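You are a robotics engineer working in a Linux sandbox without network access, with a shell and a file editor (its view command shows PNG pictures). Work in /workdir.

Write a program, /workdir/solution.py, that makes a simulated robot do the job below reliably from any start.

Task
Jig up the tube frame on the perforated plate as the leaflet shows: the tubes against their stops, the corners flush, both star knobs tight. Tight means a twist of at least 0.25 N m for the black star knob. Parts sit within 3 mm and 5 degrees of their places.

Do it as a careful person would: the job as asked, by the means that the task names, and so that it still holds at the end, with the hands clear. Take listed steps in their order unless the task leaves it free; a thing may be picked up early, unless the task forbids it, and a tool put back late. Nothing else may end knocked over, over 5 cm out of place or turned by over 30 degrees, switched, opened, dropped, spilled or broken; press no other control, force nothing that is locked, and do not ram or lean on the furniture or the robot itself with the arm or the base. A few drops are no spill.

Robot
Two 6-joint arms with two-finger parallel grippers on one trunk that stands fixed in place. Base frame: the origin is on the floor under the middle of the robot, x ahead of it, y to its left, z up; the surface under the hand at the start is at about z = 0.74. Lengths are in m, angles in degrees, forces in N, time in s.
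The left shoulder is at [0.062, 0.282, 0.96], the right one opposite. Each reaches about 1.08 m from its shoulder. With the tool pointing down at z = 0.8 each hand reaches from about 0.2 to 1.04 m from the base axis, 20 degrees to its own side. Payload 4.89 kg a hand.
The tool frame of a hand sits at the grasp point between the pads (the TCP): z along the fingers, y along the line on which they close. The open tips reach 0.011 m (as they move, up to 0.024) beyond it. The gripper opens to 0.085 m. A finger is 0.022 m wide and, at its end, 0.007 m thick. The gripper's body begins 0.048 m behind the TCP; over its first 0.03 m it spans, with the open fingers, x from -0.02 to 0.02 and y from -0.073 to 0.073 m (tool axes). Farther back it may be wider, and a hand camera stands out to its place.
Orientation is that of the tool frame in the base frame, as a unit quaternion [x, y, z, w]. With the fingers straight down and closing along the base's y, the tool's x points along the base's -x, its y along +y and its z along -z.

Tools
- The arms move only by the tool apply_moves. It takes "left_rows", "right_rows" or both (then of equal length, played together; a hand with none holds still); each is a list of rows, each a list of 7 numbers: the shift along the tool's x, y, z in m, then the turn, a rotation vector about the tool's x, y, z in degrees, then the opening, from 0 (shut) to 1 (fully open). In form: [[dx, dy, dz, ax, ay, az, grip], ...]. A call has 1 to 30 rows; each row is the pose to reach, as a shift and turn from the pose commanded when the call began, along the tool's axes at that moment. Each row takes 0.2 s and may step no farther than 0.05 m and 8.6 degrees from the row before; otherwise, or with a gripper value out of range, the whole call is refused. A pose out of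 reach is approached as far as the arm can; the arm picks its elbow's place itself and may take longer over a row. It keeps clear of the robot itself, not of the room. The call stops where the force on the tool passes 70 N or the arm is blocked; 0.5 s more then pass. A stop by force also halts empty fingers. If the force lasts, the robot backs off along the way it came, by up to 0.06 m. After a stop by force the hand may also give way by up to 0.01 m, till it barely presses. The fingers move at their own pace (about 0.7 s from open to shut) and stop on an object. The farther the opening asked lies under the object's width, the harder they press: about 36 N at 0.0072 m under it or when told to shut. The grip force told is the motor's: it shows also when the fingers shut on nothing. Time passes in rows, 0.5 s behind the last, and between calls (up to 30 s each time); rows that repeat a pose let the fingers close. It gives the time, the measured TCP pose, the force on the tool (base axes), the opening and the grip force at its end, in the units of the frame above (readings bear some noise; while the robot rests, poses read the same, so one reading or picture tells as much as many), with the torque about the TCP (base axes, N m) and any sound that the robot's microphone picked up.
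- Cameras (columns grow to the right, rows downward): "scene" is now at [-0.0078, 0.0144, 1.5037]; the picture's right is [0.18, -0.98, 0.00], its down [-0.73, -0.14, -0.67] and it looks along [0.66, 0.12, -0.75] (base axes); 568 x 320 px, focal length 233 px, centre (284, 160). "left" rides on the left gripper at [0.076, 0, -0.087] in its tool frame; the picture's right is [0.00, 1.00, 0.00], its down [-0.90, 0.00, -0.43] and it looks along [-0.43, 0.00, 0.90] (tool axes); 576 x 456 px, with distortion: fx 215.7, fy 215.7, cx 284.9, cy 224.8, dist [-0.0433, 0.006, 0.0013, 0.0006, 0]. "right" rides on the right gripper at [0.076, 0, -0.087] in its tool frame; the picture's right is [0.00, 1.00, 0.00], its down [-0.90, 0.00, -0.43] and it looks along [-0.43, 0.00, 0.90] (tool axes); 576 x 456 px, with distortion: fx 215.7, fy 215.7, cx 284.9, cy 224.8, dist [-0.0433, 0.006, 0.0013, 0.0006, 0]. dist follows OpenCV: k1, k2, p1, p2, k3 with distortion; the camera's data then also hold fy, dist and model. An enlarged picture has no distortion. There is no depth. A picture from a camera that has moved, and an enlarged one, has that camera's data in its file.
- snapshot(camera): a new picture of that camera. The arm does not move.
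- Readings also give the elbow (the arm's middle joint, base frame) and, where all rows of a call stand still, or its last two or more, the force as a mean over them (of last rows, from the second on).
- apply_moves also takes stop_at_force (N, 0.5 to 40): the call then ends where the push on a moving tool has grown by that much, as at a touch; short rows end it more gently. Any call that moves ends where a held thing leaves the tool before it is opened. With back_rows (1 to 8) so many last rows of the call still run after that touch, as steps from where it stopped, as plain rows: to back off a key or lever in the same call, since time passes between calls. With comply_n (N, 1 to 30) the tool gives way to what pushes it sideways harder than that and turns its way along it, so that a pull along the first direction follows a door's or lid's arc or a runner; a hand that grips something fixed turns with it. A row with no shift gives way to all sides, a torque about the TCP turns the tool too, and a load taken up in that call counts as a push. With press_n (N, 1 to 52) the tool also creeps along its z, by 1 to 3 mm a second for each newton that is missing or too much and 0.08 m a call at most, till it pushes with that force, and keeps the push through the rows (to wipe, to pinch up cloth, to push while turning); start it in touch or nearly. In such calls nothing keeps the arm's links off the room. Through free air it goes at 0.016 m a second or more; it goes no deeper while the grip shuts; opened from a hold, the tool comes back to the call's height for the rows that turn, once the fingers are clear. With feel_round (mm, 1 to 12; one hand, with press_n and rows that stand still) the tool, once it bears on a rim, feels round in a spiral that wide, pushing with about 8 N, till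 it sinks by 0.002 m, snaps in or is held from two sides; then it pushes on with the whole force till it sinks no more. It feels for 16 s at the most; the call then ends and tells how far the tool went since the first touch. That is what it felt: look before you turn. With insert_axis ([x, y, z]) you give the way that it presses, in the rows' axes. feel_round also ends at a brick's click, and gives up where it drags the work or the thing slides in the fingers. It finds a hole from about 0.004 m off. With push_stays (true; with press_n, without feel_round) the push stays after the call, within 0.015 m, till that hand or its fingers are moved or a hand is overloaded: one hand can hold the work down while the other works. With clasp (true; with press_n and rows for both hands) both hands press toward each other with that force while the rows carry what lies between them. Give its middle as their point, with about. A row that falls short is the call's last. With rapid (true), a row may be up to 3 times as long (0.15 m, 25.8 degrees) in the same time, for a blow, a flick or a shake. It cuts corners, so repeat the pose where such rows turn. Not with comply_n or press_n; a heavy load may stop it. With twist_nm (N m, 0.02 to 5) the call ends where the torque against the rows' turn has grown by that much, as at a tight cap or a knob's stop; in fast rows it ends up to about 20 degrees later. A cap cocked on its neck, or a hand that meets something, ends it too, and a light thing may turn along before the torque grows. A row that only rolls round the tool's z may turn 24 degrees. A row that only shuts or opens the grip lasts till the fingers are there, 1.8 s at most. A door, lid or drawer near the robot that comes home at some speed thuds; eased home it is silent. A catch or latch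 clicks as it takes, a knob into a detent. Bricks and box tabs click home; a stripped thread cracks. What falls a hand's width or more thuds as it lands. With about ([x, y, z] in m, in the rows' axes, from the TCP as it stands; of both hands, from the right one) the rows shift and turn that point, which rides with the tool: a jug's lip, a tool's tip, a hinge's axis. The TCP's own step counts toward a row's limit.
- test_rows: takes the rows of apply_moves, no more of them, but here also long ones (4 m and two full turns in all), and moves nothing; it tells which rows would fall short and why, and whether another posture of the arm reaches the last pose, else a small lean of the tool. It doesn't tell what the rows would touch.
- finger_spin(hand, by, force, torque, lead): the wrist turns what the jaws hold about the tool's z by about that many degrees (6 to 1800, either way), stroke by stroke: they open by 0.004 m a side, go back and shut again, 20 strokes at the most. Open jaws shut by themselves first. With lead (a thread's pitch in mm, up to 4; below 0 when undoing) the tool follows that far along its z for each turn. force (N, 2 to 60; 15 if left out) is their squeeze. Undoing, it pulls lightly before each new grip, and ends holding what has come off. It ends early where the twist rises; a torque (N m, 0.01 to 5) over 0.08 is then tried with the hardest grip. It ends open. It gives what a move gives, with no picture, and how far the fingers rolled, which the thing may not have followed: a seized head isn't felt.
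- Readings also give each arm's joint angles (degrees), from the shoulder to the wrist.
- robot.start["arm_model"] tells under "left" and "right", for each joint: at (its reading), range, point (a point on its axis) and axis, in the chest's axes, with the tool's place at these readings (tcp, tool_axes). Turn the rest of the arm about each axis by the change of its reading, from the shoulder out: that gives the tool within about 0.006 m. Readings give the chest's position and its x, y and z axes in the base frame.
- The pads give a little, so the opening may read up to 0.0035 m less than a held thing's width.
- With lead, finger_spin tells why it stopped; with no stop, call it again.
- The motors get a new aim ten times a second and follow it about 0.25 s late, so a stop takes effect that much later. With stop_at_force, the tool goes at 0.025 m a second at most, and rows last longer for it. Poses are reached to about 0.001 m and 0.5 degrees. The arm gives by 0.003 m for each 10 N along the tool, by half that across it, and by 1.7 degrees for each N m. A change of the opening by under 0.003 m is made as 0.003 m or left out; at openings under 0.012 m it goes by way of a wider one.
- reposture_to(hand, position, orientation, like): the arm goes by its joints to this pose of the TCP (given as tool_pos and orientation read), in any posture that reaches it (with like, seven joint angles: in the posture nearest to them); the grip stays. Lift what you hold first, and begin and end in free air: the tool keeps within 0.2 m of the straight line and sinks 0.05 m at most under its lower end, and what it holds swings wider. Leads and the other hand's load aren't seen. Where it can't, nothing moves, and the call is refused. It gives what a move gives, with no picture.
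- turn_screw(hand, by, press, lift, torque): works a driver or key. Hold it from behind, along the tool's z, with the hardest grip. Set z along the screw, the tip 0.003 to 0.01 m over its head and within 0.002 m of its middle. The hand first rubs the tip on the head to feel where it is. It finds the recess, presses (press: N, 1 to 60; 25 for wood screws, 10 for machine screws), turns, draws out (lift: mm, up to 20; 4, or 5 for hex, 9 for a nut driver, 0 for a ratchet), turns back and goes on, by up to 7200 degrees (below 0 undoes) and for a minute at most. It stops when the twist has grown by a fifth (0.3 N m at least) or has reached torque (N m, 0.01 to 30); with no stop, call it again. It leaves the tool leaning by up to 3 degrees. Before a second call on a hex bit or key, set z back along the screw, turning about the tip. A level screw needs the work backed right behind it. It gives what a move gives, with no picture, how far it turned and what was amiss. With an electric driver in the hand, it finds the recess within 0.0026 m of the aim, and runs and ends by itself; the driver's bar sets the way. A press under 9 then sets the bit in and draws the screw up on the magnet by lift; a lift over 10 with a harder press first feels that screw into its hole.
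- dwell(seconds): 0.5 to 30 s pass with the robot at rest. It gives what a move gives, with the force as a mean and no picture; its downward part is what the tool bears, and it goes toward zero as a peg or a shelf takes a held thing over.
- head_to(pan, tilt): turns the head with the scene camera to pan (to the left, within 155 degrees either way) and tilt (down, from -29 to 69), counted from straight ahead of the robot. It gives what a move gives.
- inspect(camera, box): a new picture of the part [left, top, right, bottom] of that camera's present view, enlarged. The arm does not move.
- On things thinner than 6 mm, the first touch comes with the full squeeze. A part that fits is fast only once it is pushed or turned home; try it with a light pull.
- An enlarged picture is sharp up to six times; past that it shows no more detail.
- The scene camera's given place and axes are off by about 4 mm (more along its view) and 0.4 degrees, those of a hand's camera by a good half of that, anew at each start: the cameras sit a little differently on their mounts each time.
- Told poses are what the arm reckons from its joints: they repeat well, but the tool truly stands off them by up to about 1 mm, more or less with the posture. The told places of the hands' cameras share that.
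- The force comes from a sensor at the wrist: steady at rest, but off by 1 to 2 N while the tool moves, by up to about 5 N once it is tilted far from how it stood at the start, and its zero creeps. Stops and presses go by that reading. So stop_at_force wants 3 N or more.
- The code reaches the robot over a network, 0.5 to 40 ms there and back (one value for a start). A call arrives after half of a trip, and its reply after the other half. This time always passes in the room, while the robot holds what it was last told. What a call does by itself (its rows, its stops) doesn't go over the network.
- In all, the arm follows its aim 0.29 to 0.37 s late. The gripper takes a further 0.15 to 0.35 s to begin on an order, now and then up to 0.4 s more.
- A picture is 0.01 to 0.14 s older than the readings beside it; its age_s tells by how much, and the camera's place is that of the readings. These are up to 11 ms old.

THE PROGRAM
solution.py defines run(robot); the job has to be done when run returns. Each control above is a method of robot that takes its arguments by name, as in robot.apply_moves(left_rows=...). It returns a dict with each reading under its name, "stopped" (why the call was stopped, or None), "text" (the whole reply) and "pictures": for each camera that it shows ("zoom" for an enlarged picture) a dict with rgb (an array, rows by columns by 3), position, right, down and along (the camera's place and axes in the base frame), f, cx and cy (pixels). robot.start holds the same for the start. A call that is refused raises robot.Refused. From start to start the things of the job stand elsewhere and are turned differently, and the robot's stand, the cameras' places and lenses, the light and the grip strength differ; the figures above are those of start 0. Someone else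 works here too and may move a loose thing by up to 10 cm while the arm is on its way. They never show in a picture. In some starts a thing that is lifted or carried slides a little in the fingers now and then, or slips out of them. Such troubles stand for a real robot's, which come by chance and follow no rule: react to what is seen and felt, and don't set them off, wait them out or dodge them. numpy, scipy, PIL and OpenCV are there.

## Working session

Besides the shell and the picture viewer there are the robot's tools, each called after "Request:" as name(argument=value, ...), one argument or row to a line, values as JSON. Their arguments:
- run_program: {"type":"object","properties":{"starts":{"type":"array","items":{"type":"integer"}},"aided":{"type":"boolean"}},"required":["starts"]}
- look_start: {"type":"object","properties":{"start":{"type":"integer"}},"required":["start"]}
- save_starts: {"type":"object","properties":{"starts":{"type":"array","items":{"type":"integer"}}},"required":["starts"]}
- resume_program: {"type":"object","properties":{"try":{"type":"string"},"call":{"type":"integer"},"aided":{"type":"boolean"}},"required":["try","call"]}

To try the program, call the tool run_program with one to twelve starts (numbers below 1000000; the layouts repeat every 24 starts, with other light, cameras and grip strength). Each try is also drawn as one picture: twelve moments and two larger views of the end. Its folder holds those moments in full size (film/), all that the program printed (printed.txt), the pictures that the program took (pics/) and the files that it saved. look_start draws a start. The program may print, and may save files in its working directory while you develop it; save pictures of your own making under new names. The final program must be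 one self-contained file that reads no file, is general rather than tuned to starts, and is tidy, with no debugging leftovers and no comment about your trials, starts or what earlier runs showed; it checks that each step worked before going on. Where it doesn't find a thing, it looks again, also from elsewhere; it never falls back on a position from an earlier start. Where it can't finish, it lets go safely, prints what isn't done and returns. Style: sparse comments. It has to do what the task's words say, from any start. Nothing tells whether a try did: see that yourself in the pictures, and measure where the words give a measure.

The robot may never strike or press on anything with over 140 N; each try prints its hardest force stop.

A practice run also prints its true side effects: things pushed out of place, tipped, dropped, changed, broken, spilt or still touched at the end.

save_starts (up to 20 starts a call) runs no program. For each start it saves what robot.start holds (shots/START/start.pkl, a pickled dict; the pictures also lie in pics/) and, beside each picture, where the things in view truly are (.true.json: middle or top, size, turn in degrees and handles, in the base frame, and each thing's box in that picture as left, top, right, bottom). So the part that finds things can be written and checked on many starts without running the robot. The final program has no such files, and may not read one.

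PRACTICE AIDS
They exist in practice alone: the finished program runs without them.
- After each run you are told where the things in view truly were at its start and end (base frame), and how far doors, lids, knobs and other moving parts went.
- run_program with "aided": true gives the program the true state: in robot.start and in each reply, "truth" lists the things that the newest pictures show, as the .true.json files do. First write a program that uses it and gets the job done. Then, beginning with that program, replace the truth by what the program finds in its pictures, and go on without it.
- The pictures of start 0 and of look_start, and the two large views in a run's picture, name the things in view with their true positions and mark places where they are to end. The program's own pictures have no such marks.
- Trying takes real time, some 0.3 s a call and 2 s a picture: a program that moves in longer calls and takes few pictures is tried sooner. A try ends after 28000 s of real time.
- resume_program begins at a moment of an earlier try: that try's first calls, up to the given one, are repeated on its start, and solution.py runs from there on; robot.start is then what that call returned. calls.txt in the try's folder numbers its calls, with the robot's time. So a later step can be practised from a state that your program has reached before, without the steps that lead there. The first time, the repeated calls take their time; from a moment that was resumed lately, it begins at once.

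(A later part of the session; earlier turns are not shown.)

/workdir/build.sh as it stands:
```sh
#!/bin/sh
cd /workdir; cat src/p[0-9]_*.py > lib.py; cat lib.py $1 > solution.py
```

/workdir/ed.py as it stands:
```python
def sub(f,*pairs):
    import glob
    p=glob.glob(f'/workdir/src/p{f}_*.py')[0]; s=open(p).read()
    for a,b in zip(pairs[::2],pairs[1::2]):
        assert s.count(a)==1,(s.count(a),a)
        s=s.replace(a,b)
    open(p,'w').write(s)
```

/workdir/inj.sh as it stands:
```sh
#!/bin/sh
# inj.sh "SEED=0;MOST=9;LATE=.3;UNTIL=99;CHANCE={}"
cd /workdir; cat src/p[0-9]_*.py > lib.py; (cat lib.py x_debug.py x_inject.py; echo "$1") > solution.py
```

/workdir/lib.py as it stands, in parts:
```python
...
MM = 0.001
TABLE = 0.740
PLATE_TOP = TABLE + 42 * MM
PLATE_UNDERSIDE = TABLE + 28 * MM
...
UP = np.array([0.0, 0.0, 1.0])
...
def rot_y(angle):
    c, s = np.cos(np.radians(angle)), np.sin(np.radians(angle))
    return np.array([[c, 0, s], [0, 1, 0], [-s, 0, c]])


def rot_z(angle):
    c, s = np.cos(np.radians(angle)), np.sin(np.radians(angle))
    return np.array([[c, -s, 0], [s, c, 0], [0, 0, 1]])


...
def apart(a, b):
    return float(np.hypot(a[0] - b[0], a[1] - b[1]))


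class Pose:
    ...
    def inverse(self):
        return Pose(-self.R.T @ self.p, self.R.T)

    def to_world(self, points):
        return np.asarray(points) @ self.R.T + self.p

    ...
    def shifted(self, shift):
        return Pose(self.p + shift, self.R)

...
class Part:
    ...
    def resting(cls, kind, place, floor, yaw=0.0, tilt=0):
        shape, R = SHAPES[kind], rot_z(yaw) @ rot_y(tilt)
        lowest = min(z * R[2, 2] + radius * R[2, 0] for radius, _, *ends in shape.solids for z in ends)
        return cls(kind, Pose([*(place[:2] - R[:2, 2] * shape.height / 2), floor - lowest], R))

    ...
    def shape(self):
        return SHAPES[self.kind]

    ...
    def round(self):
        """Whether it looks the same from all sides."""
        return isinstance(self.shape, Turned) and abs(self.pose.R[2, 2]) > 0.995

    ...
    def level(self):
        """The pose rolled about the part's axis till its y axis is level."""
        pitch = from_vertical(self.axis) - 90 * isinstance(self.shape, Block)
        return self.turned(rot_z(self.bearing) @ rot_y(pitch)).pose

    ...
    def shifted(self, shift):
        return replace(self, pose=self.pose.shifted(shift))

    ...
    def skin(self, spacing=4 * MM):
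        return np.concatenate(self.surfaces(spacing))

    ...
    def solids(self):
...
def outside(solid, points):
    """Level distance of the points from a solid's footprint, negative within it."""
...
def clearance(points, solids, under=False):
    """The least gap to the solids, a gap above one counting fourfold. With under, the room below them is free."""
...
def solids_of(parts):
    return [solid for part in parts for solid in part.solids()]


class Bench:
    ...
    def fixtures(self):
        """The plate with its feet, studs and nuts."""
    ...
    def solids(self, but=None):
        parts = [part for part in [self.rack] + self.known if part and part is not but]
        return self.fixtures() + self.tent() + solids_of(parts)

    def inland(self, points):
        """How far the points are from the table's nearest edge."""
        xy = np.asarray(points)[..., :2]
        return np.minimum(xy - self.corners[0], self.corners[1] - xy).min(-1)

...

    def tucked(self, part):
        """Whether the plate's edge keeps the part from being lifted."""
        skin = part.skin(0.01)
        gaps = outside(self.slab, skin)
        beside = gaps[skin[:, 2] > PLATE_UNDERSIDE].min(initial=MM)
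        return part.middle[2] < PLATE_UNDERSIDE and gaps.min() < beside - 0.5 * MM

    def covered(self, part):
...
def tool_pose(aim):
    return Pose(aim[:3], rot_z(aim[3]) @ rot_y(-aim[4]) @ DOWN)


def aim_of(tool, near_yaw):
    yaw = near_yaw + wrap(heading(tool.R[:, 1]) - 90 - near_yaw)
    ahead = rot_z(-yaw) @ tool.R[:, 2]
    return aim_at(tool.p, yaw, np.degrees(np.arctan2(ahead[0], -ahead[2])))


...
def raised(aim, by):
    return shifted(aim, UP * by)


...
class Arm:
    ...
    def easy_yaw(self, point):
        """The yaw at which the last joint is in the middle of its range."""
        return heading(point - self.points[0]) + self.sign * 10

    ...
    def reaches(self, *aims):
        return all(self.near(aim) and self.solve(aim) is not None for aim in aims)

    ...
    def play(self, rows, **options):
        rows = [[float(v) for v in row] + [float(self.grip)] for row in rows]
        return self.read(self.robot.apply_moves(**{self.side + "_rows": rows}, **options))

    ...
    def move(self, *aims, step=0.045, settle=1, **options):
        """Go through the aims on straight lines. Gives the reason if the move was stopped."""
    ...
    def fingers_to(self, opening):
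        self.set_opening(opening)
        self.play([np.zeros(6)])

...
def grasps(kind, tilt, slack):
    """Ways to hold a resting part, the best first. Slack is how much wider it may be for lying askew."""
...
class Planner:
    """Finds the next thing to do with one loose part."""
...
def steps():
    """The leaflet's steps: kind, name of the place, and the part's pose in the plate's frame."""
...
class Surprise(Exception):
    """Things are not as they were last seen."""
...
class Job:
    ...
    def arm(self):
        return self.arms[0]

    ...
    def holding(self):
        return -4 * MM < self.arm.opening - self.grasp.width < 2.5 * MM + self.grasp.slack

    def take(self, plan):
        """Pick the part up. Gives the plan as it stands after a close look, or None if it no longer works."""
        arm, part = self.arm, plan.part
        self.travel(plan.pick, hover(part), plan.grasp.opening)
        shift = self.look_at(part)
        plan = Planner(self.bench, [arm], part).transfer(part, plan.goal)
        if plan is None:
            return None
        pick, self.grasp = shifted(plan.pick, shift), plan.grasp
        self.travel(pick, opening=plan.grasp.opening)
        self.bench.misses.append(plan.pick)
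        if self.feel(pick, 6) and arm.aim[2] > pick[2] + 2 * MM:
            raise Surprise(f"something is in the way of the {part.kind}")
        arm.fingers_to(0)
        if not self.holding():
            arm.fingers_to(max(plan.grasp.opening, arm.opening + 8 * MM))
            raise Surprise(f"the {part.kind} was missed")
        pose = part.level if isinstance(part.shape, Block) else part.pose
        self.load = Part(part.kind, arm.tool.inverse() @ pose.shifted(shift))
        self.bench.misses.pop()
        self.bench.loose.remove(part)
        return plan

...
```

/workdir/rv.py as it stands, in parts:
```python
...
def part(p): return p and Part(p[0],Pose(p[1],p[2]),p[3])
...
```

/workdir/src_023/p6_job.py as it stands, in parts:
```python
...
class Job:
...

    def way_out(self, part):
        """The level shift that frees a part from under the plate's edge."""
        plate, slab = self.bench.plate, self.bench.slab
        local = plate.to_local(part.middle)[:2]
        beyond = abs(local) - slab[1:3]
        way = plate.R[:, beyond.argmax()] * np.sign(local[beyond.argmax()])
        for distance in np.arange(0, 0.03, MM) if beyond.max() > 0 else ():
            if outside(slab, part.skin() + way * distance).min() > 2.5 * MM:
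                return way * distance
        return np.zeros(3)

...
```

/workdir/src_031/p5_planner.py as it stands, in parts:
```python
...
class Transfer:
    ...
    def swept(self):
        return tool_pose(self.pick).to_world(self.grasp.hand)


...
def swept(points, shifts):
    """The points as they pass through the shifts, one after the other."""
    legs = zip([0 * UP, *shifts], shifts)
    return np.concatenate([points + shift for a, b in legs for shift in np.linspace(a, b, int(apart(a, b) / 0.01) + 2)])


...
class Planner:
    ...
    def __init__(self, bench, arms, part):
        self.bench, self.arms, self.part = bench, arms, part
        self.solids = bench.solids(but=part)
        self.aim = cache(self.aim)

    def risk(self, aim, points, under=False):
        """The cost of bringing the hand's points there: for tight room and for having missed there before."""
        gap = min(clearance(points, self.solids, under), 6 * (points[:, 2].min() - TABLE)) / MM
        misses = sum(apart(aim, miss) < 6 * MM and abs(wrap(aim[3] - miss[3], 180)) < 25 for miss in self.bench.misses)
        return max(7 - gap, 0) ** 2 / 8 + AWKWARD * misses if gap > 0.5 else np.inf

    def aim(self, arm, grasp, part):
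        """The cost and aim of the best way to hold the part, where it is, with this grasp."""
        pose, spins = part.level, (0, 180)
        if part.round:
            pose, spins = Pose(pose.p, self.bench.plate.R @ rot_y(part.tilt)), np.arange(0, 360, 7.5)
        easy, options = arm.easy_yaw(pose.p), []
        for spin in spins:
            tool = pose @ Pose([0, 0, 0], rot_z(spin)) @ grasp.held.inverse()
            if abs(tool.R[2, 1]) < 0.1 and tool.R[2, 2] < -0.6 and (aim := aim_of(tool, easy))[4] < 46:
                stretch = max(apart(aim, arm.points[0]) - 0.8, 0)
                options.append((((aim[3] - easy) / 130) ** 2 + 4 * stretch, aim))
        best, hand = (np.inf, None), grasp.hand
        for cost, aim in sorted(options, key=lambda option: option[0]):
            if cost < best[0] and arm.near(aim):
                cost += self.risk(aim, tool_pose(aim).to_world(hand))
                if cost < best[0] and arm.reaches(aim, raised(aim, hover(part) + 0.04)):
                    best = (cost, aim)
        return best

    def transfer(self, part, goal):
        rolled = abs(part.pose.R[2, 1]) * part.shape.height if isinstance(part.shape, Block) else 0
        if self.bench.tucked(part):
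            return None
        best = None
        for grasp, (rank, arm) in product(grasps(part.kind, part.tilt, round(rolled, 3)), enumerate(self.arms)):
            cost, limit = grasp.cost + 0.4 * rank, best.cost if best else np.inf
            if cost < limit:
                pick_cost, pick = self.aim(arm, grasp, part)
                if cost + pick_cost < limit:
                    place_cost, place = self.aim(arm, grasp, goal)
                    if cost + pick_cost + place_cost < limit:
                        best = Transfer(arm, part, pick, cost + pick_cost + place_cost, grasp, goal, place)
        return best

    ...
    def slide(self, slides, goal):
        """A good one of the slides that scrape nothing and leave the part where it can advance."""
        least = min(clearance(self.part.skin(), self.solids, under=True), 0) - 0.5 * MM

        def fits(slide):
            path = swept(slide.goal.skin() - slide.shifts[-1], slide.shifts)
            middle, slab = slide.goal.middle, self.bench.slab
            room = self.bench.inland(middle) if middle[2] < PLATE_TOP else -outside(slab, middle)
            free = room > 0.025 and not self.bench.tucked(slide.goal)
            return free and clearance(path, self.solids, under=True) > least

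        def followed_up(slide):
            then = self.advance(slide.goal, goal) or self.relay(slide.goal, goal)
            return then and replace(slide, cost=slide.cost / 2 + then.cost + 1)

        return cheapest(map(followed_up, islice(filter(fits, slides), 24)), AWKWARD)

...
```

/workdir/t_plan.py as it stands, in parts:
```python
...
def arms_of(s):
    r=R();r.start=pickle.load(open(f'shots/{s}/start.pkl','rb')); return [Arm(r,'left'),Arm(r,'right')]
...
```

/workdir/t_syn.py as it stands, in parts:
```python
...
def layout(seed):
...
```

```bash
cd /workdir && cat > t_edge.py <<'E'
from t_syn import *
def case(seed,kinds):
    rng=np.random.default_rng(seed+10**6); s,B=layout(seed); arms=arms_of(s); kind=kinds[rng.integers(len(kinds))]
    G=[Part(k,B.plate@pose) for k,_,pose in steps()]
    n=max(i for i,g in enumerate(G) if g.kind==kind)
    for g in G[:n+1]:
        src=min([p for p in B.loose if p.kind==g.kind],key=lambda p:apart(p.middle,g.middle)); B.loose.remove(src)
    B.placed=G[:n]
    tilt=90*(kind=='stop' and rng.random()<.4)
    fixed=B.fixtures()+B.rack.solids()
    for _ in range(200000):
        xy=B.plate.p[:2]+rng.uniform([-.2,-.28],[.25,.38])
        if outside(B.slab,np.r_[xy,0])<0 or outside(B.rack.solids()[0],np.r_[xy,0])<0: continue
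        p=Part.resting(kind,xy,TABLE,rng.uniform(0,360),int(tilt))
        if min(outside(x,p.middle) for x in fixed)>p.shape.radius+.03: continue
        sk=p.skin(); sk=sk[sk[:,2]>TABLE+.001]
        near=min(outside(x,sk).min() for x in fixed)
        if -.008<near<.003 and clearance(sk,B.solids(),under=True)>0 and B.inland(p.middle)>.01 and min([outside(x,sk).min() for x in solids_of(B.loose)]+[1])>.012:
            B.loose.append(p); return s,arms,B,G,n,p,near
    raise ValueError
if __name__=="__main__":
    kinds=sys.argv[3].split(',')
    for seed in range(int(sys.argv[1]),int(sys.argv[2])):
        try: s,arms,B,G,n,p,near=case(seed,kinds)
        except ValueError: continue
        row=[]; T=time.time()
        ok=play(B,arms,G[n],row)
        rel=((p.middle-[*B.plate.p[:2],TABLE])*1e3).round().astype(int)
        print('ok ' if ok else 'BAD',seed,B.plate.p[:2],p.kind,p.tilt,rel,round(p.bearing),f'gap{near*1e3:.1f} {time.time()-T:.0f}s',*row,flush=True)
E
(timeout 550 python t_edge.py 0 200 stop,stop,pin,ring,knob > v/e1.txt &  timeout 550 python t_edge.py 1000 1200 "stop,pin,ring,knob,bar,short tube,cross plate,long tube" > v/e2.txt; wait); cat v/e1.txt v/e2.txt | cut -c1-3 | sort | uniq -c; grep -h BAD v/e1.txt v/e2.txt | cut -c1-220
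```

```text
     52 BAD
    348 ok 
BAD 5 [ 0.795 -0.1  ] ring 0 [153  97   4] 0 gap0.1 15s ring:NONE(15s)
BAD 15 [0.795 0.1  ] knob 0 [141 -92  13] 0 gap-6.3 10s knob:NONE(10s)
BAD 31 [0.845 0.   ] stop 90 [145 -90  12] -22 gap-1.6 0s stop:NONE(0s)
BAD 42 [0.795 0.05 ] stop 90 [-144 -161   12] -14 gap-3.7 0s stop:NONE(0s)
BAD 43 [0.795 0.   ] pin 0 [132  24  24] 0 gap-4.0 0s pin:NONE(0s)
BAD 50 [0.795 0.1  ] stop 90 [137  62  12] 96 gap-2.5 0s stop:NONE(0s)
BAD 62 [0.795 0.05 ] knob 0 [141  33  13] 0 gap-5.9 11s knob:NONE(11s)
BAD 77 [0.795 0.05 ] pin 0 [132  99  24] 0 gap-3.8 0s pin:NONE(0s)
BAD 79 [0.845 0.15 ] knob 0 [146 -27  13] 0 gap-0.9 11s knob:NONE(11s)
BAD 82 [0.845 0.05 ] stop 90 [ 130 -186   12] -33 gap-6.2 0s stop:NONE(0s)
BAD 89 [ 0.795 -0.05 ] stop 90 [144 -22  12] -140 gap-4.2 0s stop:NONE(0s)
BAD 105 [0.795 0.15 ] pin 0 [135  94  24] 0 gap-1.1 0s pin:NONE(0s)
BAD 110 [0.845 0.05 ] stop 90 [167 118  12] -40 gap-0.5 1s stop:NONE(1s)
BAD 118 [0.845 0.05 ] knob 0 [ 167 -112   13] 0 gap-1.6 11s knob:NONE(11s)
BAD 133 [ 0.845 -0.1  ] ring 0 [140  60   4] 0 gap1.7 14s ring:NONE(14s)
BAD 146 [0.795 0.   ] stop 90 [ 132 -163   12] -120 gap-7.3 1s stop:NONE(1s)
BAD 156 [ 0.595 -0.1  ] stop 90 [-136   11   12] 123 gap-6.5 3s stop:NONE(3s)
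BAD 160 [0.745 0.   ] stop 90 [135 -68  12] 60 gap-6.6 6s stop:NONE(6s)
BAD 166 [ 0.795 -0.1  ] pin 0 [-134   87   24] 0 gap-1.8 0s pin:NONE(0s)
BAD 174 [ 0.845 -0.1  ] stop 90 [ 170 -127   12] 144 gap-0.1 1s stop:NONE(1s)
BAD 196 [0.845 0.   ] stop 90 [148  40  12] 144 gap-0.7 0s stop:NONE(0s)
BAD 1008 [0.645 0.   ] pin 0 [-133  159   24] 0 gap-2.6 0s pin:NONE(0s)
BAD 1011 [ 0.645 -0.1  ] stop 90 [146 -87  12] 154 gap-2.9 0s stop:NONE(0s)
BAD 1022 [0.595 0.   ] long tube 0 [-184   30   12] -70 gap-0.2 4s long tube:NONE(4s)
BAD 1041 [ 0.845 -0.05 ] stop 90 [145   3  12] -24 gap-1.0 0s stop:NONE(0s)
BAD 1044 [0.595 0.1  ] long tube 0 [163   3  12] -89 gap1.9 27s long tube:NONE(27s)
BAD 1048 [0.795 0.15 ] ring 0 [138  28   4] 0 gap-0.8 19s ring:NONE(19s)
BAD 1050 [0.745 0.15 ] long tube 0 [-188   63   12] 113 gap-1.5 4s long tube:NONE(4s)
BAD 1061 [ 0.795 -0.1  ] long tube 0 [-169  -96   12] 75 gap-3.5 4s long tube:NONE(4s)
BAD 1068 [0.795 0.1  ] pin 0 [135 -88  24] 0 gap-1.4 0s pin:NONE(0s)
BAD 1075 [ 0.795 -0.05 ] cross plate 0 [-181   78    5] -174 gap-7.4 6s cross plate:NONE(6s)
BAD 1085 [0.795 0.   ] pin 0 [134  43  24] 0 gap-1.6 0s pin:NONE(0s)
BAD 1087 [ 0.745 -0.05 ] pin 0 [135   8  24] 0 gap-0.6 6s pin:NONE(6s)
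BAD 1092 [0.595 0.1  ] cross plate 0 [-178  -54    5] -50 gap-1.6 6s cross plate:NONE(6s)
BAD 1105 [0.795 0.15 ] pin 0 [132  -8  24] 0 gap-3.9 0s pin:NONE(0s)
BAD 1120 [0.695 0.   ] short tube 0 [-171  -14   12] 133 gap-4.9 5s short tube:NONE(5s)
BAD 1131 [ 0.795 -0.05 ] stop 90 [145 -49  12] 156 gap-3.6 0s stop:NONE(0s)
BAD 1132 [0.595 0.15 ] short tube 0 [-179  165   12] 175 gap-7.9 4s short tube:NONE(4s)
BAD 1133 [ 0.695 -0.1  ] short tube 0 [-175   79   12] -40 gap-5.1 5s short tube:NONE(5s)
BAD 1137 [0.645 0.15 ] bar 0 [-182  131    6] -127 gap0.5 5s bar:NONE(5s)
BAD 1139 [0.795 0.1  ] ring 0 [138 -13   4] 0 gap-1.1 13s ring:NONE(13s)
BAD 1147 [0.795 0.15 ] stop 90 [141 -79  12] 179 gap-3.9 0s stop:NONE(0s)
BAD 1157 [0.795 0.15 ] cross plate 0 [-185  158    5] -175 gap-3.2 4s cross plate:NONE(4s)
BAD 1167 [0.795 0.05 ] ring 0 [139  69   4] 0 gap-0.1 12s ring:NONE(12s)
BAD 1173 [ 0.795 -0.05 ] cross plate 0 [177 -77   5] 80 gap0.1 11s cross plate:NONE(11s)
BAD 1176 [ 0.795 -0.05 ] cross plate 0 [-164   82    5] 118 gap-7.7 6s cross plate:NONE(6s)
BAD 1181 [ 0.695 -0.05 ] cross plate 0 [149 -44   5] 88 gap2.2 17s cross plate:NONE(17s)
BAD 1187 [0.795 0.   ] cross plate 0 [-187  173    5] 2 gap-0.6 5s cross plate:NONE(5s)
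BAD 1190 [0.745 0.   ] pin 0 [134  67  24] 0 gap-1.9 6s pin:NONE(6s)
BAD 1196 [0.595 0.1  ] cross plate 0 [-185   77    5] -22 gap-4.2 5s cross plate:NONE(5s)
BAD 1197 [0.795 0.   ] short tube 0 [-184   84   12] -5 gap-3.8 5s short tube:NONE(5s)
BAD 1199 [ 0.845 -0.05 ] short tube 0 [-181  -54   12] -9 gap-6.5 5s short tube:NONE(5s)
```

```bash
cd /workdir && python - <<'E'
from ed import sub
sub(3,'''    def tucked(self, part):
        """Whether the plate's edge keeps the part from being lifted."""
        skin = part.skin(0.01)
        gaps = outside(self.slab, skin)
        beside = gaps[skin[:, 2] > PLATE_UNDERSIDE].min(initial=MM)
        return part.middle[2] < PLATE_UNDERSIDE and gaps.min() < beside - 0.5 * MM
''','''    def way_out(self, part):
        """The level shift that the part needs before it can be lifted past the plate's edge."""
        skin, (foot, *halves, _) = part.skin(0.01), self.slab
        gaps = outside(self.slab, skin)
        beside = gaps[skin[:, 2] > PLATE_UNDERSIDE].min(initial=MM)
        if part.middle[2] > PLATE_UNDERSIDE or gaps.min() > beside - 0.5 * MM:
            return np.zeros(3)
        outs = [(sign * foot.R[:, k], halves[k]) for k, sign in product((0, 1), (1, -1))]
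        return min((out * (half + 3 * MM - ((skin - foot.p) @ out).min()) for out, half in outs), key=np.linalg.norm)
''')
sub(5,'''    legs = zip([0 * UP, *shifts], shifts)
    return np.concatenate([points + shift for a, b in legs for shift in np.linspace(a, b, int(apart(a, b) / 0.01) + 2)])
''','''    legs = [np.linspace(a, b, int(np.ceil(apart(a, b) / 0.01)) + 1) for a, b in zip([0 * UP, *shifts], shifts)]
    return np.concatenate([points + shift for shift in np.concatenate(legs)])
''',
'''        self.aim = cache(self.aim)
''','''        self.aim, self.way_out = cache(self.aim), cache(bench.way_out)
''',
'''                cost += self.risk(aim, tool_pose(aim).to_world(hand))
''','''                cost += self.risk(aim, swept(tool_pose(aim).to_world(hand), [self.way_out(part)]))
''',
'''    def transfer(self, part, goal):
        rolled = abs(part.pose.R[2, 1]) * part.shape.height if isinstance(part.shape, Block) else 0
        if self.bench.tucked(part):
            return None
''','''    def scrapes(self, part, shifts):
        """Whether the part would run into something on its way through the shifts."""
        before, on_way = (clearance(swept(part.skin(), way), self.solids, under=True) for way in ([0 * UP], shifts))
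        return on_way < min(before, 0) - 0.5 * MM

    def transfer(self, part, goal):
        rolled = abs(part.pose.R[2, 1]) * part.shape.height if isinstance(part.shape, Block) else 0
        if self.way_out(part).any() and self.scrapes(part, [self.way_out(part)]):
            return None
''',
'''        least = min(clearance(self.part.skin(), self.solids, under=True), 0) - 0.5 * MM

        def fits(slide):
            path = swept(slide.goal.skin() - slide.shifts[-1], slide.shifts)
            middle, slab = slide.goal.middle, self.bench.slab
            room = self.bench.inland(middle) if middle[2] < PLATE_TOP else -outside(slab, middle)
            free = room > 0.025 and not self.bench.tucked(slide.goal)
            return free and clearance(path, self.solids, under=True) > least
''','''        def fits(slide):
            middle, slab = slide.goal.middle, self.bench.slab
            room = self.bench.inland(middle) if middle[2] < PLATE_TOP else -outside(slab, middle)
            free = room > 0.025 and not self.way_out(slide.goal).any()
            return free and not self.scrapes(slide.goal.shifted(-slide.shifts[-1]), slide.shifts)
''')
E
grep -n "tucked" src/*.py *.py | grep -v "^lib\|^solution"; sed -n '/def scrapes/,/return best/p' src/p5_planner.py
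```

```text
t_14.py:12:    row=[]; print(dx,B.tucked(B.loose[0]),play(B,arms_of(14),G[5],row),row)
    def scrapes(self, part, shifts):
        """Whether the part would run into something on its way through the shifts."""
        before, on_way = (clearance(swept(part.skin(), way), self.solids, under=True) for way in ([0 * UP], shifts))
        return on_way < min(before, 0) - 0.5 * MM

    def transfer(self, part, goal):
        rolled = abs(part.pose.R[2, 1]) * part.shape.height if isinstance(part.shape, Block) else 0
        if self.way_out(part).any() and self.scrapes(part, [self.way_out(part)]):
            return None
        best = None
        for grasp, (rank, arm) in product(grasps(part.kind, part.tilt, round(rolled, 3)), enumerate(self.arms)):
            cost, limit = grasp.cost + 0.4 * rank, best.cost if best else np.inf
            if cost < limit:
                pick_cost, pick = self.aim(arm, grasp, part)
                if cost + pick_cost < limit:
                    place_cost, place = self.aim(arm, grasp, goal)
                    if cost + pick_cost + place_cost < limit:
                        best = Transfer(arm, part, pick, cost + pick_cost + place_cost, grasp, goal, place)
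        return best
```

```bash
cd /workdir && python - <<'E'
from ed import sub
sub(5,'''        """Whether the part would run into something on its way through the shifts."""
        before, on_way = (clearance(swept(part.skin(), way), self.solids, under=True) for way in ([0 * UP], shifts))
        return on_way < min(before, 0) - 0.5 * MM
''','''        """Whether the part would run into something on its way through the shifts."""
        least = min(clearance(self.part.skin(), self.solids, under=True), 0) - 0.5 * MM
        return clearance(swept(part.skin(), shifts), self.solids, under=True) < least
''')
sub(6,'''        arm.fingers_to(0)
        if not self.holding():
            arm.fingers_to(max(plan.grasp.opening, arm.opening + 8 * MM))
            raise Surprise(f"the {part.kind} was missed")
        pose = part.level if isinstance(part.shape, Block) else part.pose
        self.load = Part(part.kind, arm.tool.inverse() @ pose.shifted(shift))
''','''        arm.fingers_to(0)
        pose, out = part.level if isinstance(part.shape, Block) else part.pose, self.bench.way_out(part)
        load = Part(part.kind, arm.tool.inverse() @ pose.shifted(shift))
        if not self.holding() or out.any() and arm.move(shifted(arm.aim, out), step=4 * MM, stop_at_force=15):
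            arm.fingers_to(max(plan.grasp.opening, arm.opening + 8 * MM))
            raise Surprise(f"the {part.kind} was missed")
        self.load = load
''')
E
sh build.sh
(timeout 550 python t_edge.py 0 200 stop,stop,pin,ring,knob > v/e1.txt &  timeout 550 python t_edge.py 1000 1200 "stop,pin,ring,knob,bar,short tube,cross plate,long tube" > v/e2.txt; wait); cat v/e1.txt v/e2.txt | cut -c1-3 | sort | uniq -c; grep -h BAD v/e1.txt v/e2.txt | cut -c1-220
```

```text
     15 BAD
    279 ok 
BAD 5 [ 0.795 -0.1  ] ring 0 [153  97   4] 0 gap0.1 17s ring:NONE(17s)
BAD 15 [0.795 0.1  ] knob 0 [141 -92  13] 0 gap-6.3 22s knob:NONE(22s)
BAD 31 [0.845 0.   ] stop 90 [145 -90  12] -22 gap-1.6 3s stop:NONE(3s)
BAD 43 [0.795 0.   ] pin 0 [132  24  24] 0 gap-4.0 10s pin:NONE(10s)
BAD 50 [0.795 0.1  ] stop 90 [137  62  12] 96 gap-2.5 3s stop:NONE(3s)
BAD 82 [0.845 0.05 ] stop 90 [ 130 -186   12] -33 gap-6.2 2s stop:NONE(2s)
BAD 89 [ 0.795 -0.05 ] stop 90 [144 -22  12] -140 gap-4.2 2s stop:NONE(2s)
BAD 110 [0.845 0.05 ] stop 90 [167 118  12] -40 gap-0.5 1s stop:NONE(1s)
BAD 118 [0.845 0.05 ] knob 0 [ 167 -112   13] 0 gap-1.6 12s knob:NONE(12s)
BAD 133 [ 0.845 -0.1  ] ring 0 [140  60   4] 0 gap1.7 14s ring:NONE(14s)
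BAD 146 [0.795 0.   ] stop 90 [ 132 -163   12] -120 gap-7.3 3s stop:NONE(3s)
BAD 1041 [ 0.845 -0.05 ] stop 90 [145   3  12] -24 gap-1.0 2s stop:NONE(2s)
BAD 1044 [0.595 0.1  ] long tube 0 [163   3  12] -89 gap1.9 30s long tube:NONE(30s)
BAD 1048 [0.795 0.15 ] ring 0 [138  28   4] 0 gap-0.8 32s ring:NONE(32s)
BAD 1139 [0.795 0.1  ] ring 0 [138 -13   4] 0 gap-1.1 25s ring:NONE(25s)
```

```bash
cd /workdir && cat > t_dbg.py <<'E'
from t_edge import *
seed=int(sys.argv[1]); kinds=sys.argv[2].split(',')
s,arms,B,G,n,p,near=case(seed,kinds)
P=Planner(B,arms,p); print(p.kind,p.middle,P.way_out(p))
for arm in arms:
  for g in grasps(p.kind,p.tilt,0.0)[:400]:
    out=[]
    pose=Pose(p.level.p,B.plate.R@rot_y(p.tilt)) if p.round else p.level
    for spin in np.arange(0,360,7.5) if p.round else (0,180):
        tool=pose@Pose([0,0,0],rot_z(spin))@g.held.inverse()
        aim=aim_of(tool,arm.easy_yaw(pose.p))
        r=P.risk(aim,tool_pose(aim).to_world(g.hand))
        if np.isfinite(r): out.append((int(aim[3]),int(aim[4]),round(r,1),arm.near(aim),arm.reaches(aim),arm.reaches(raised(aim,.1))))
    if out: print(arm.side,round(g.cost,1),out[:6])
E
python t_dbg.py 1048 "stop,pin,ring,knob,bar,short tube,cross plate,long tube" | cut -c1-260 | head -24;  python t_dbg.py 43 stop,stop,pin,ring,knob | cut -c1-260| head
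```

```text
ring [0.93287593 0.17820569 0.7445    ] [0.00384336 0.         0.        ]
left 1.0 [(0, 0, 1.2, True, True, False)]
left 1.0 [(-180, 0, 1.2, True, False, False)]
left 2.4 [(0, -12, 3.4, False, False, False)]
left 2.5 [(0, 0, 1.2, True, True, False)]
left 2.5 [(-180, 0, 1.2, True, False, False)]
left 2.6 [(0, 0, 0.0, True, True, False), (7, 0, 3.7, True, True, False), (-7, 0, 3.7, True, True, False)]
left 2.6 [(172, 0, 3.7, True, False, False), (-180, 0, 0.0, True, False, False), (-172, 0, 3.7, True, True, False)]
left 3.9 [(0, -12, 3.4, False, False, False)]
left 4.1 [(0, 0, 0.0, True, True, False), (7, 0, 3.2, True, True, False), (-7, 0, 3.2, True, True, False)]
left 4.1 [(172, 0, 3.2, True, False, False), (-180, 0, 0.0, True, False, False), (-172, 0, 3.2, True, True, False)]
left 4.5 [(0, -12, 0.0, False, False, False), (7, -12, 1.4, False, False, False), (-7, -12, 1.4, False, False, False)]
left 6.0 [(0, -12, 0.0, False, False, False), (7, -12, 1.2, False, False, False), (15, -11, 4.6, False, False, False), (-14, -12, 4.6, False, False, False), (-7, -12, 1.2, False, False, False)]
left 6.7 [(0, -12, 0.0, False, False, False), (7, -12, 0.0, False, False, False), (15, -11, 1.7, False, False, False), (-14, -12, 1.7, False, False, False), (-7, -12, 0.0, False, False, False)]
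left 8.2 [(0, -12, 0.0, False, False, False), (7, -12, 0.0, False, False, False), (15, -11, 1.2, False, False, False), (22, -12, 4.4, False, False, False), (-22, -12, 4.4, False, False, False), (-14, -12, 1.2, False, False, False)]
right 1.0 [(0, 0, 1.2, False, False, False)]
right 1.0 [(180, 0, 1.2, False, False, False)]
right 2.4 [(0, -12, 3.4, False, False, False)]
right 2.5 [(0, 0, 1.2, False, False, False)]
right 2.5 [(180, 0, 1.2, False, False, False)]
right 2.6 [(0, 0, 0.0, False, False, False), (7, 0, 3.7, False, False, False), (-7, 0, 3.7, False, False, False)]
right 2.6 [(172, 0, 3.7, False, False, False), (180, 0, 0.0, False, False, False), (187, 0, 3.7, False, False, False)]
right 3.9 [(0, -12, 3.4, False, False, False)]
right 4.1 [(0, 0, 0.0, False, False, False), (7, 0, 3.2, False, False, False), (-7, 0, 3.2, False, False, False)]
pin [0.92692289 0.02426328 0.764     ] [0.00699292 0.         0.        ]
left 1.0 [(0, 0, 4.6, False, False, False)]
left 2.5 [(0, 0, 4.6, False, False, False)]
left 2.6 [(0, 0, 1.2, False, False, False), (7, 0, 3.7, False, False, False), (-7, 0, 3.7, False, False, False)]
left 3.8 [(0, 12, 3.0, True, True, False)]
left 3.8 [(-180, -12, 3.0, True, True, False)]
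left 4.1 [(0, 0, 1.2, False, False, False), (7, 0, 3.3, False, False, False), (-7, 0, 3.3, False, False, False)]
left 4.2 [(0, -12, 1.6, False, False, False), (7, -12, 4.3, False, False, False), (-7, -12, 4.3, False, False, False)]
left 5.3 [(0, 12, 3.0, True, True, False), (7, 12, 4.8, True, False, False), (-7, 12, 4.8, True, True, False)]
left 5.3 [(-187, -12, 4.8, True, False, False), (-180, -12, 3.0, True, True, False), (-172, -12, 4.8, True, False, False)]
```

```bash
cd /workdir && (python t_plan.py 0 1 2 3 4 5 > v/p1.txt & python t_plan.py 6 7 8 9 10 11 > v/p2.txt; wait); cat v/p1.txt v/p2.txt | cut -c1-420
```

```text
0 2s
1 25s stop r c0.8 [38.  0.]>[38.  0.] 6s; stop l c2.0 [-7. 12.]>[-15.  12.] 6s; stop r c5.4 [90. 12.]>[ 8. 12.] 4s; pin r c4.0 [ 0. 12.]>[15. 12.] 1s; pin l c4.7 [-7. 24.]>[-22.  24.] 1s;
2 5s long tube r c4.6 [8. 0.]>[91.  0.] 1s; bar l c5.5 [9. 0.]>[1. 0.] 0s;
3 5s knob l c4.2 [-0. 24.]>[-30.  24.] 1s;
4 6s stop90 VIA l c4.5 [-178.   -0.]>[0. 0.] 2s; stop90 VIA l c0.0 [  0. -45.]>[14. 45.] 0s; long tube r c6.6 [-11. -12.]>[ 89. -12.] 2s;
5 6s long tube l c7.3 [ 1. 24.]>[-89.  24.] 2s; DRAG long tube l [-91.   0.] [ -0. -25.] c2.7 1s;
6 3s long tube l c7.3 [8. 0.]>[-90.   0.] 1s;
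7 2s long tube r c4.0 [10. 12.]>[90. 12.] 1s;
8 7s stop90 VIA l c0.1 [27. 45.]>[ 23. -45.] 0s; long tube r c4.2 [-1. 24.]>[90. 24.] 2s;
9 11s long tube r c5.7 [9. 0.]>[90.  0.] 1s;
10 4s stop90 VIA l c4.5 [ 1. -0.]>[180.   0.] 1s; stop90 VIA l c0.0 [ -0. -45.]>[22. 45.] 0s;
11 4s long tube r c6.8 [ 8. 12.]>[90. 12.] 1s;
```

```bash
cd /workdir && python - <<'E'
from t_plan import *
for s in range(12):
    B=pickle.load(open(f'v/bench{s}.pkl','rb'))
    print(s,[(p.kind,(B.way_out(p)*1e3).round(1)[:2].tolist()) for p in B.loose if B.way_out(p).any()],[(p.kind,round(outside(B.slab,p.skin()).min()*1e3,1)) for p in B.loose if outside(B.slab,p.skin()).min()<.01])
E
cat x_drop.py x_inject.py inj.sh | head -120
```

```text
0 [] [('long tube', np.float64(6.5))]
1 [] [('pin', np.float64(4.9)), ('stop', np.float64(-1.3))]
2 [('long tube', [0.1, -5.1]), ('knob', [-0.1, 9.0])] [('long tube', np.float64(-1.6)), ('knob', np.float64(-6.0))]
3 [('long tube', [-0.0, -9.6])] [('long tube', np.float64(-6.6)), ('pin', np.float64(4.5))]
4 [('long tube', [-0.1, -12.2])] [('long tube', np.float64(-0.3))]
5 [] [('knob', np.float64(3.4))]
6 [] [('long tube', np.float64(1.7)), ('pin', np.float64(9.1)), ('stop', np.float64(2.4))]
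7 [] [('long tube', np.float64(2.4)), ('pin', np.float64(9.2))]
8 [('long tube', [0.0, -10.1])] [('long tube', np.float64(-7.1)), ('knob', np.float64(8.8))]
9 [('long tube', [0.0, -9.5])] [('long tube', np.float64(-3.5)), ('knob', np.float64(9.4)), ('stop', np.float64(0.9))]
10 [] [('stop', np.float64(6.3))]
11 [('knob', [-0.0, 2.5])] [('long tube', np.float64(1.0)), ('knob', np.float64(0.5))]


# ======== development logging only
import pickle as _pickle, time as _time
_run = run
def run(robot):
    log = open("log.txt", "w"); views = []
    def P(*a):
        print(*a, file=log, flush=True)
    np.set_printoptions(precision=4, suppress=True, linewidth=200)
    play, look = Arm.play, Arm.look
    def _play(self, rows, **o):
        r = play(self, rows, **o)
        P(f"  t{r['t']:.1f} {self.side[0]} n{len(rows)} {o or ''} aim {self.aim[:3]} {self.aim[3:].round(1)} w{self.opening*1e3:.1f} F{self.force.round(1)} T{self.torque.round(2)}", r["stopped"] or "", r.get("sound") or "")
        if "feel_round" in o or "twist_nm" in o: P("     ", [l for l in r["text"].splitlines() if not l.startswith(("left_", "right_", "chest", "head", "t:"))])
        return r
    def _look(self, *a, **k):
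        v = look(self, *a, **k); v.n = len(views)
        w = copy.copy(v); w.rgb = v.rgb.astype(np.uint8); w.free = v.free > 0; w.frame = None; w.tensors = {}; w.colours = {}
        views.append(dict(state={k: (x.p, x.R) if isinstance(x, Pose) else x for k, x in w.__dict__.items()}, side=self.side, t=self.reply["t"]))
        P(f"  look #{v.n}")
        return v
    Arm.play, Arm.look = _play, _look
    def show(x):
        if isinstance(x, Part): return f"<{x.kind} {x.middle} yaw{x.pose.yaw:.1f} t{x.tilt} m{x.merit:.2f}>"
        if isinstance(x, Pose): return f"<{x.p} {turn_of(x.R).round(1)}>"
        if isinstance(x, Transfer): return f"[{x.arm.side} {show(x.part)} pick{x.pick} place{x.place} open{x.grasp.opening:.3f} c{x.cost:.1f}]"
        if isinstance(x, View): return f"#{x.n}"
        return str(x) if isinstance(x, (str, float, int, bool, np.ndarray, np.bool_, type(None))) else type(x).__name__
    def note(kind, v, **k): views[v.n].setdefault("notes", []).append(dict(what=kind, **k))
    def wrap_(name):
        f = getattr(Job, name)
        def g(self, *a, **k):
            P(name, *map(show, a))
            try: r = f(self, *a, **k)
            except Exception as e:
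                P(" !", name, repr(e)); raise
            if r is not None: P(" ->", name, show(r))
            if name == "survey":
                P("   missing", self.bench.missing(), "plate", show(self.bench.plate)); [P("   ", show(p)) for p in self.bench.loose]
            if name == "as_seen": note("target", a[0], part=r.kind, pose=(r.pose.p, r.pose.R), goal=(a[1].pose.p, a[1].pose.R), plate=(self.bench.plate.p, self.bench.plate.R))
            return r
        setattr(Job, name, g)
    for n in "survey install take look_at as_seen insert set_down fit_in push check empty_hand tighten".split(): wrap_(n)
    G = globals(); fh, cf = G["fit_held"], G["confirmed"]
    def _fh(view, load):
        r = fh(view, load); d = r.p - load.pose.p
        P("   held", load.kind, "d", (d * 1e3).round(2), "turn", turn_of(r.R @ load.pose.R.T).round(1))
        note("held", view, part=load.kind, before=(load.pose.p, load.pose.R), pose=(r.p, r.R)); return r
    def _cf(view, part, span):
        r = cf(view, part, span)
        if view.camera.p[2] < 1.08:
            P("   confirmed", show(r), "d", None if r is None else ((r.middle - part.middle) * 1e3).round(2))
            note("confirm", view, part=part.kind, before=(part.pose.p, part.pose.R), pose=r and (r.pose.p, r.pose.R))
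        return r
    G["fit_held"], G["confirmed"] = _fh, _cf
    try: _run(robot)
    finally: _pickle.dump(views, open("views.pkl", "wb"))


# ======== development: let parts go on the way
STARTS={(0.5839, 0.1474): 3, (0.5678, 0.1765): 8, (0.595, 0.2545): 5, (0.5581, 0.2426): 9, (0.624, 0.2288): 2, (0.5318, 0.1767): 11, (0.6786, 0.3174): 6, (0.6317, 0.2357): 7, (0.6077, 0.294): 0, (0.5373, 0.1596): 10, (0.5631, 0.2182): 4, (0.6095, 0.0901): 1}
FIRST={0:3,1:6,2:8,3:9,4:10,5:11,6:12,7:13,8:15,9:16,10:17,11:8}
_run2=run
def run(robot):
    s=STARTS.get(tuple(robot.start['left_tool_pos'][:2]),0); rng=np.random.default_rng(s+SEED)
    S=dict(arm=None,done=set(),job=None); data=[]
    fit,play,look,survey,install=Job.fit_in,Arm.play,Arm.look,Job.survey,Job.install
    insp=robot.inspect; last={}
    def _fit(self,aim,goal):
        k=len(self.done); S['job']=self
        if k>=FIRST[s] and k not in S['done']:
            S['done'].add(k); S['arm']=self.arm; S['share']=rng.uniform(0,.9); S['goal']=aim
        try: return fit(self,aim,goal)
        finally: S['arm']=None
    def _play(self,rows,**o):
        if S['arm'] is self:
            job=S['job']; P=np.array([self.tool.to_world(np.array(r[:3])) for r in rows])
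            moving=np.linalg.norm(np.diff(np.vstack([self.tool.p,P])[:,:2],axis=0),axis=1)>.004
            near=np.flatnonzero((outside(job.bench.slab,P)<.04)&moving)
            if len(near):
                k=near[int(S['share']*len(near))]; S['arm']=None
                g=min((self.opening+.012)/FULL_OPENING,1)
                R=[[float(v) for v in r]+[float(self.grip if i<k else g)] for i,r in enumerate(rows[:k+3])]
                self.grip=g
                self.read(robot.apply_moves(**{self.side+'_rows':R}))
                S['drop']=(job.load.kind,P[k]); job.load=None
                raise Surprise(f"DROPPED {S['drop'][0]} at {P[k].round(3)}")
        return play(self,rows,**o)
    class Tap:
        def __getattr__(self,n): return getattr(robot,n)
        def inspect(self,**k):
            r=robot.inspect(**k); last.setdefault('truth',[]).extend(r.get('truth') or []); last['n']=last.get('n',0)+1; return r
    def _survey(self,*a,**k):
        last['truth']=[]; n0=last.get('n',0)
        survey(self,*a,**k); b=self.bench
        pk=lambda ps:[(p.kind,p.pose.p,p.pose.R) for p in ps]
        T={(t['name'],tuple(t['centre'])):t for t in last['truth']}
        data.append(dict(views=(last['n']-10,last['n']),truth=list(T.values()),drop=S.pop('drop',None),placed=pk(b.placed),loose=pk(b.loose),plate=(b.plate.p,b.plate.R),missing=b.missing()))
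        _pickle.dump(data,open('drops.pkl','wb'))
        if STOP_IF_MISSING and any(b.missing().values()): raise Unfinished(f"missing {[k for k,v in b.missing().items() if v]}")
    Job.fit_in,Arm.play,Job.survey=_fit,_play,_survey
    _run2(Tap())
SEED=0; STOP_IF_MISSING=True


# ======== development: let parts go on the way, and skip a step that fails
_run2 = run
def run(robot):
    rng = np.random.default_rng(int(sum(robot.start["left_tool_pos"]) * 1e4 + robot.start["pictures"]["left"]["rgb"].mean() * 100) + SEED)
    S = dict(arm=None, done=set(), n=0)
    fit, play, proceed = Job.fit_in, Arm.play, Job.proceed
    def _fit(self, aim, goal):
        k = self.goals.index(goal); S["job"] = self
        if k not in S["done"] and S["n"] < MOST:
            S["done"].add(k)
            if rng.random() < CHANCE.get(goal.kind, .3): S["arm"] = self.arm; S["late"] = rng.random() < LATE; S["share"] = rng.uniform(.3, 1) if not S["late"] else rng.uniform(0, .9)
        try: return fit(self, aim, goal)
        finally: S["arm"] = None
    def _play(self, rows, **o):
```

```bash
cd /workdir && sh build.sh x_debug.py
```

```text
(no output)
```

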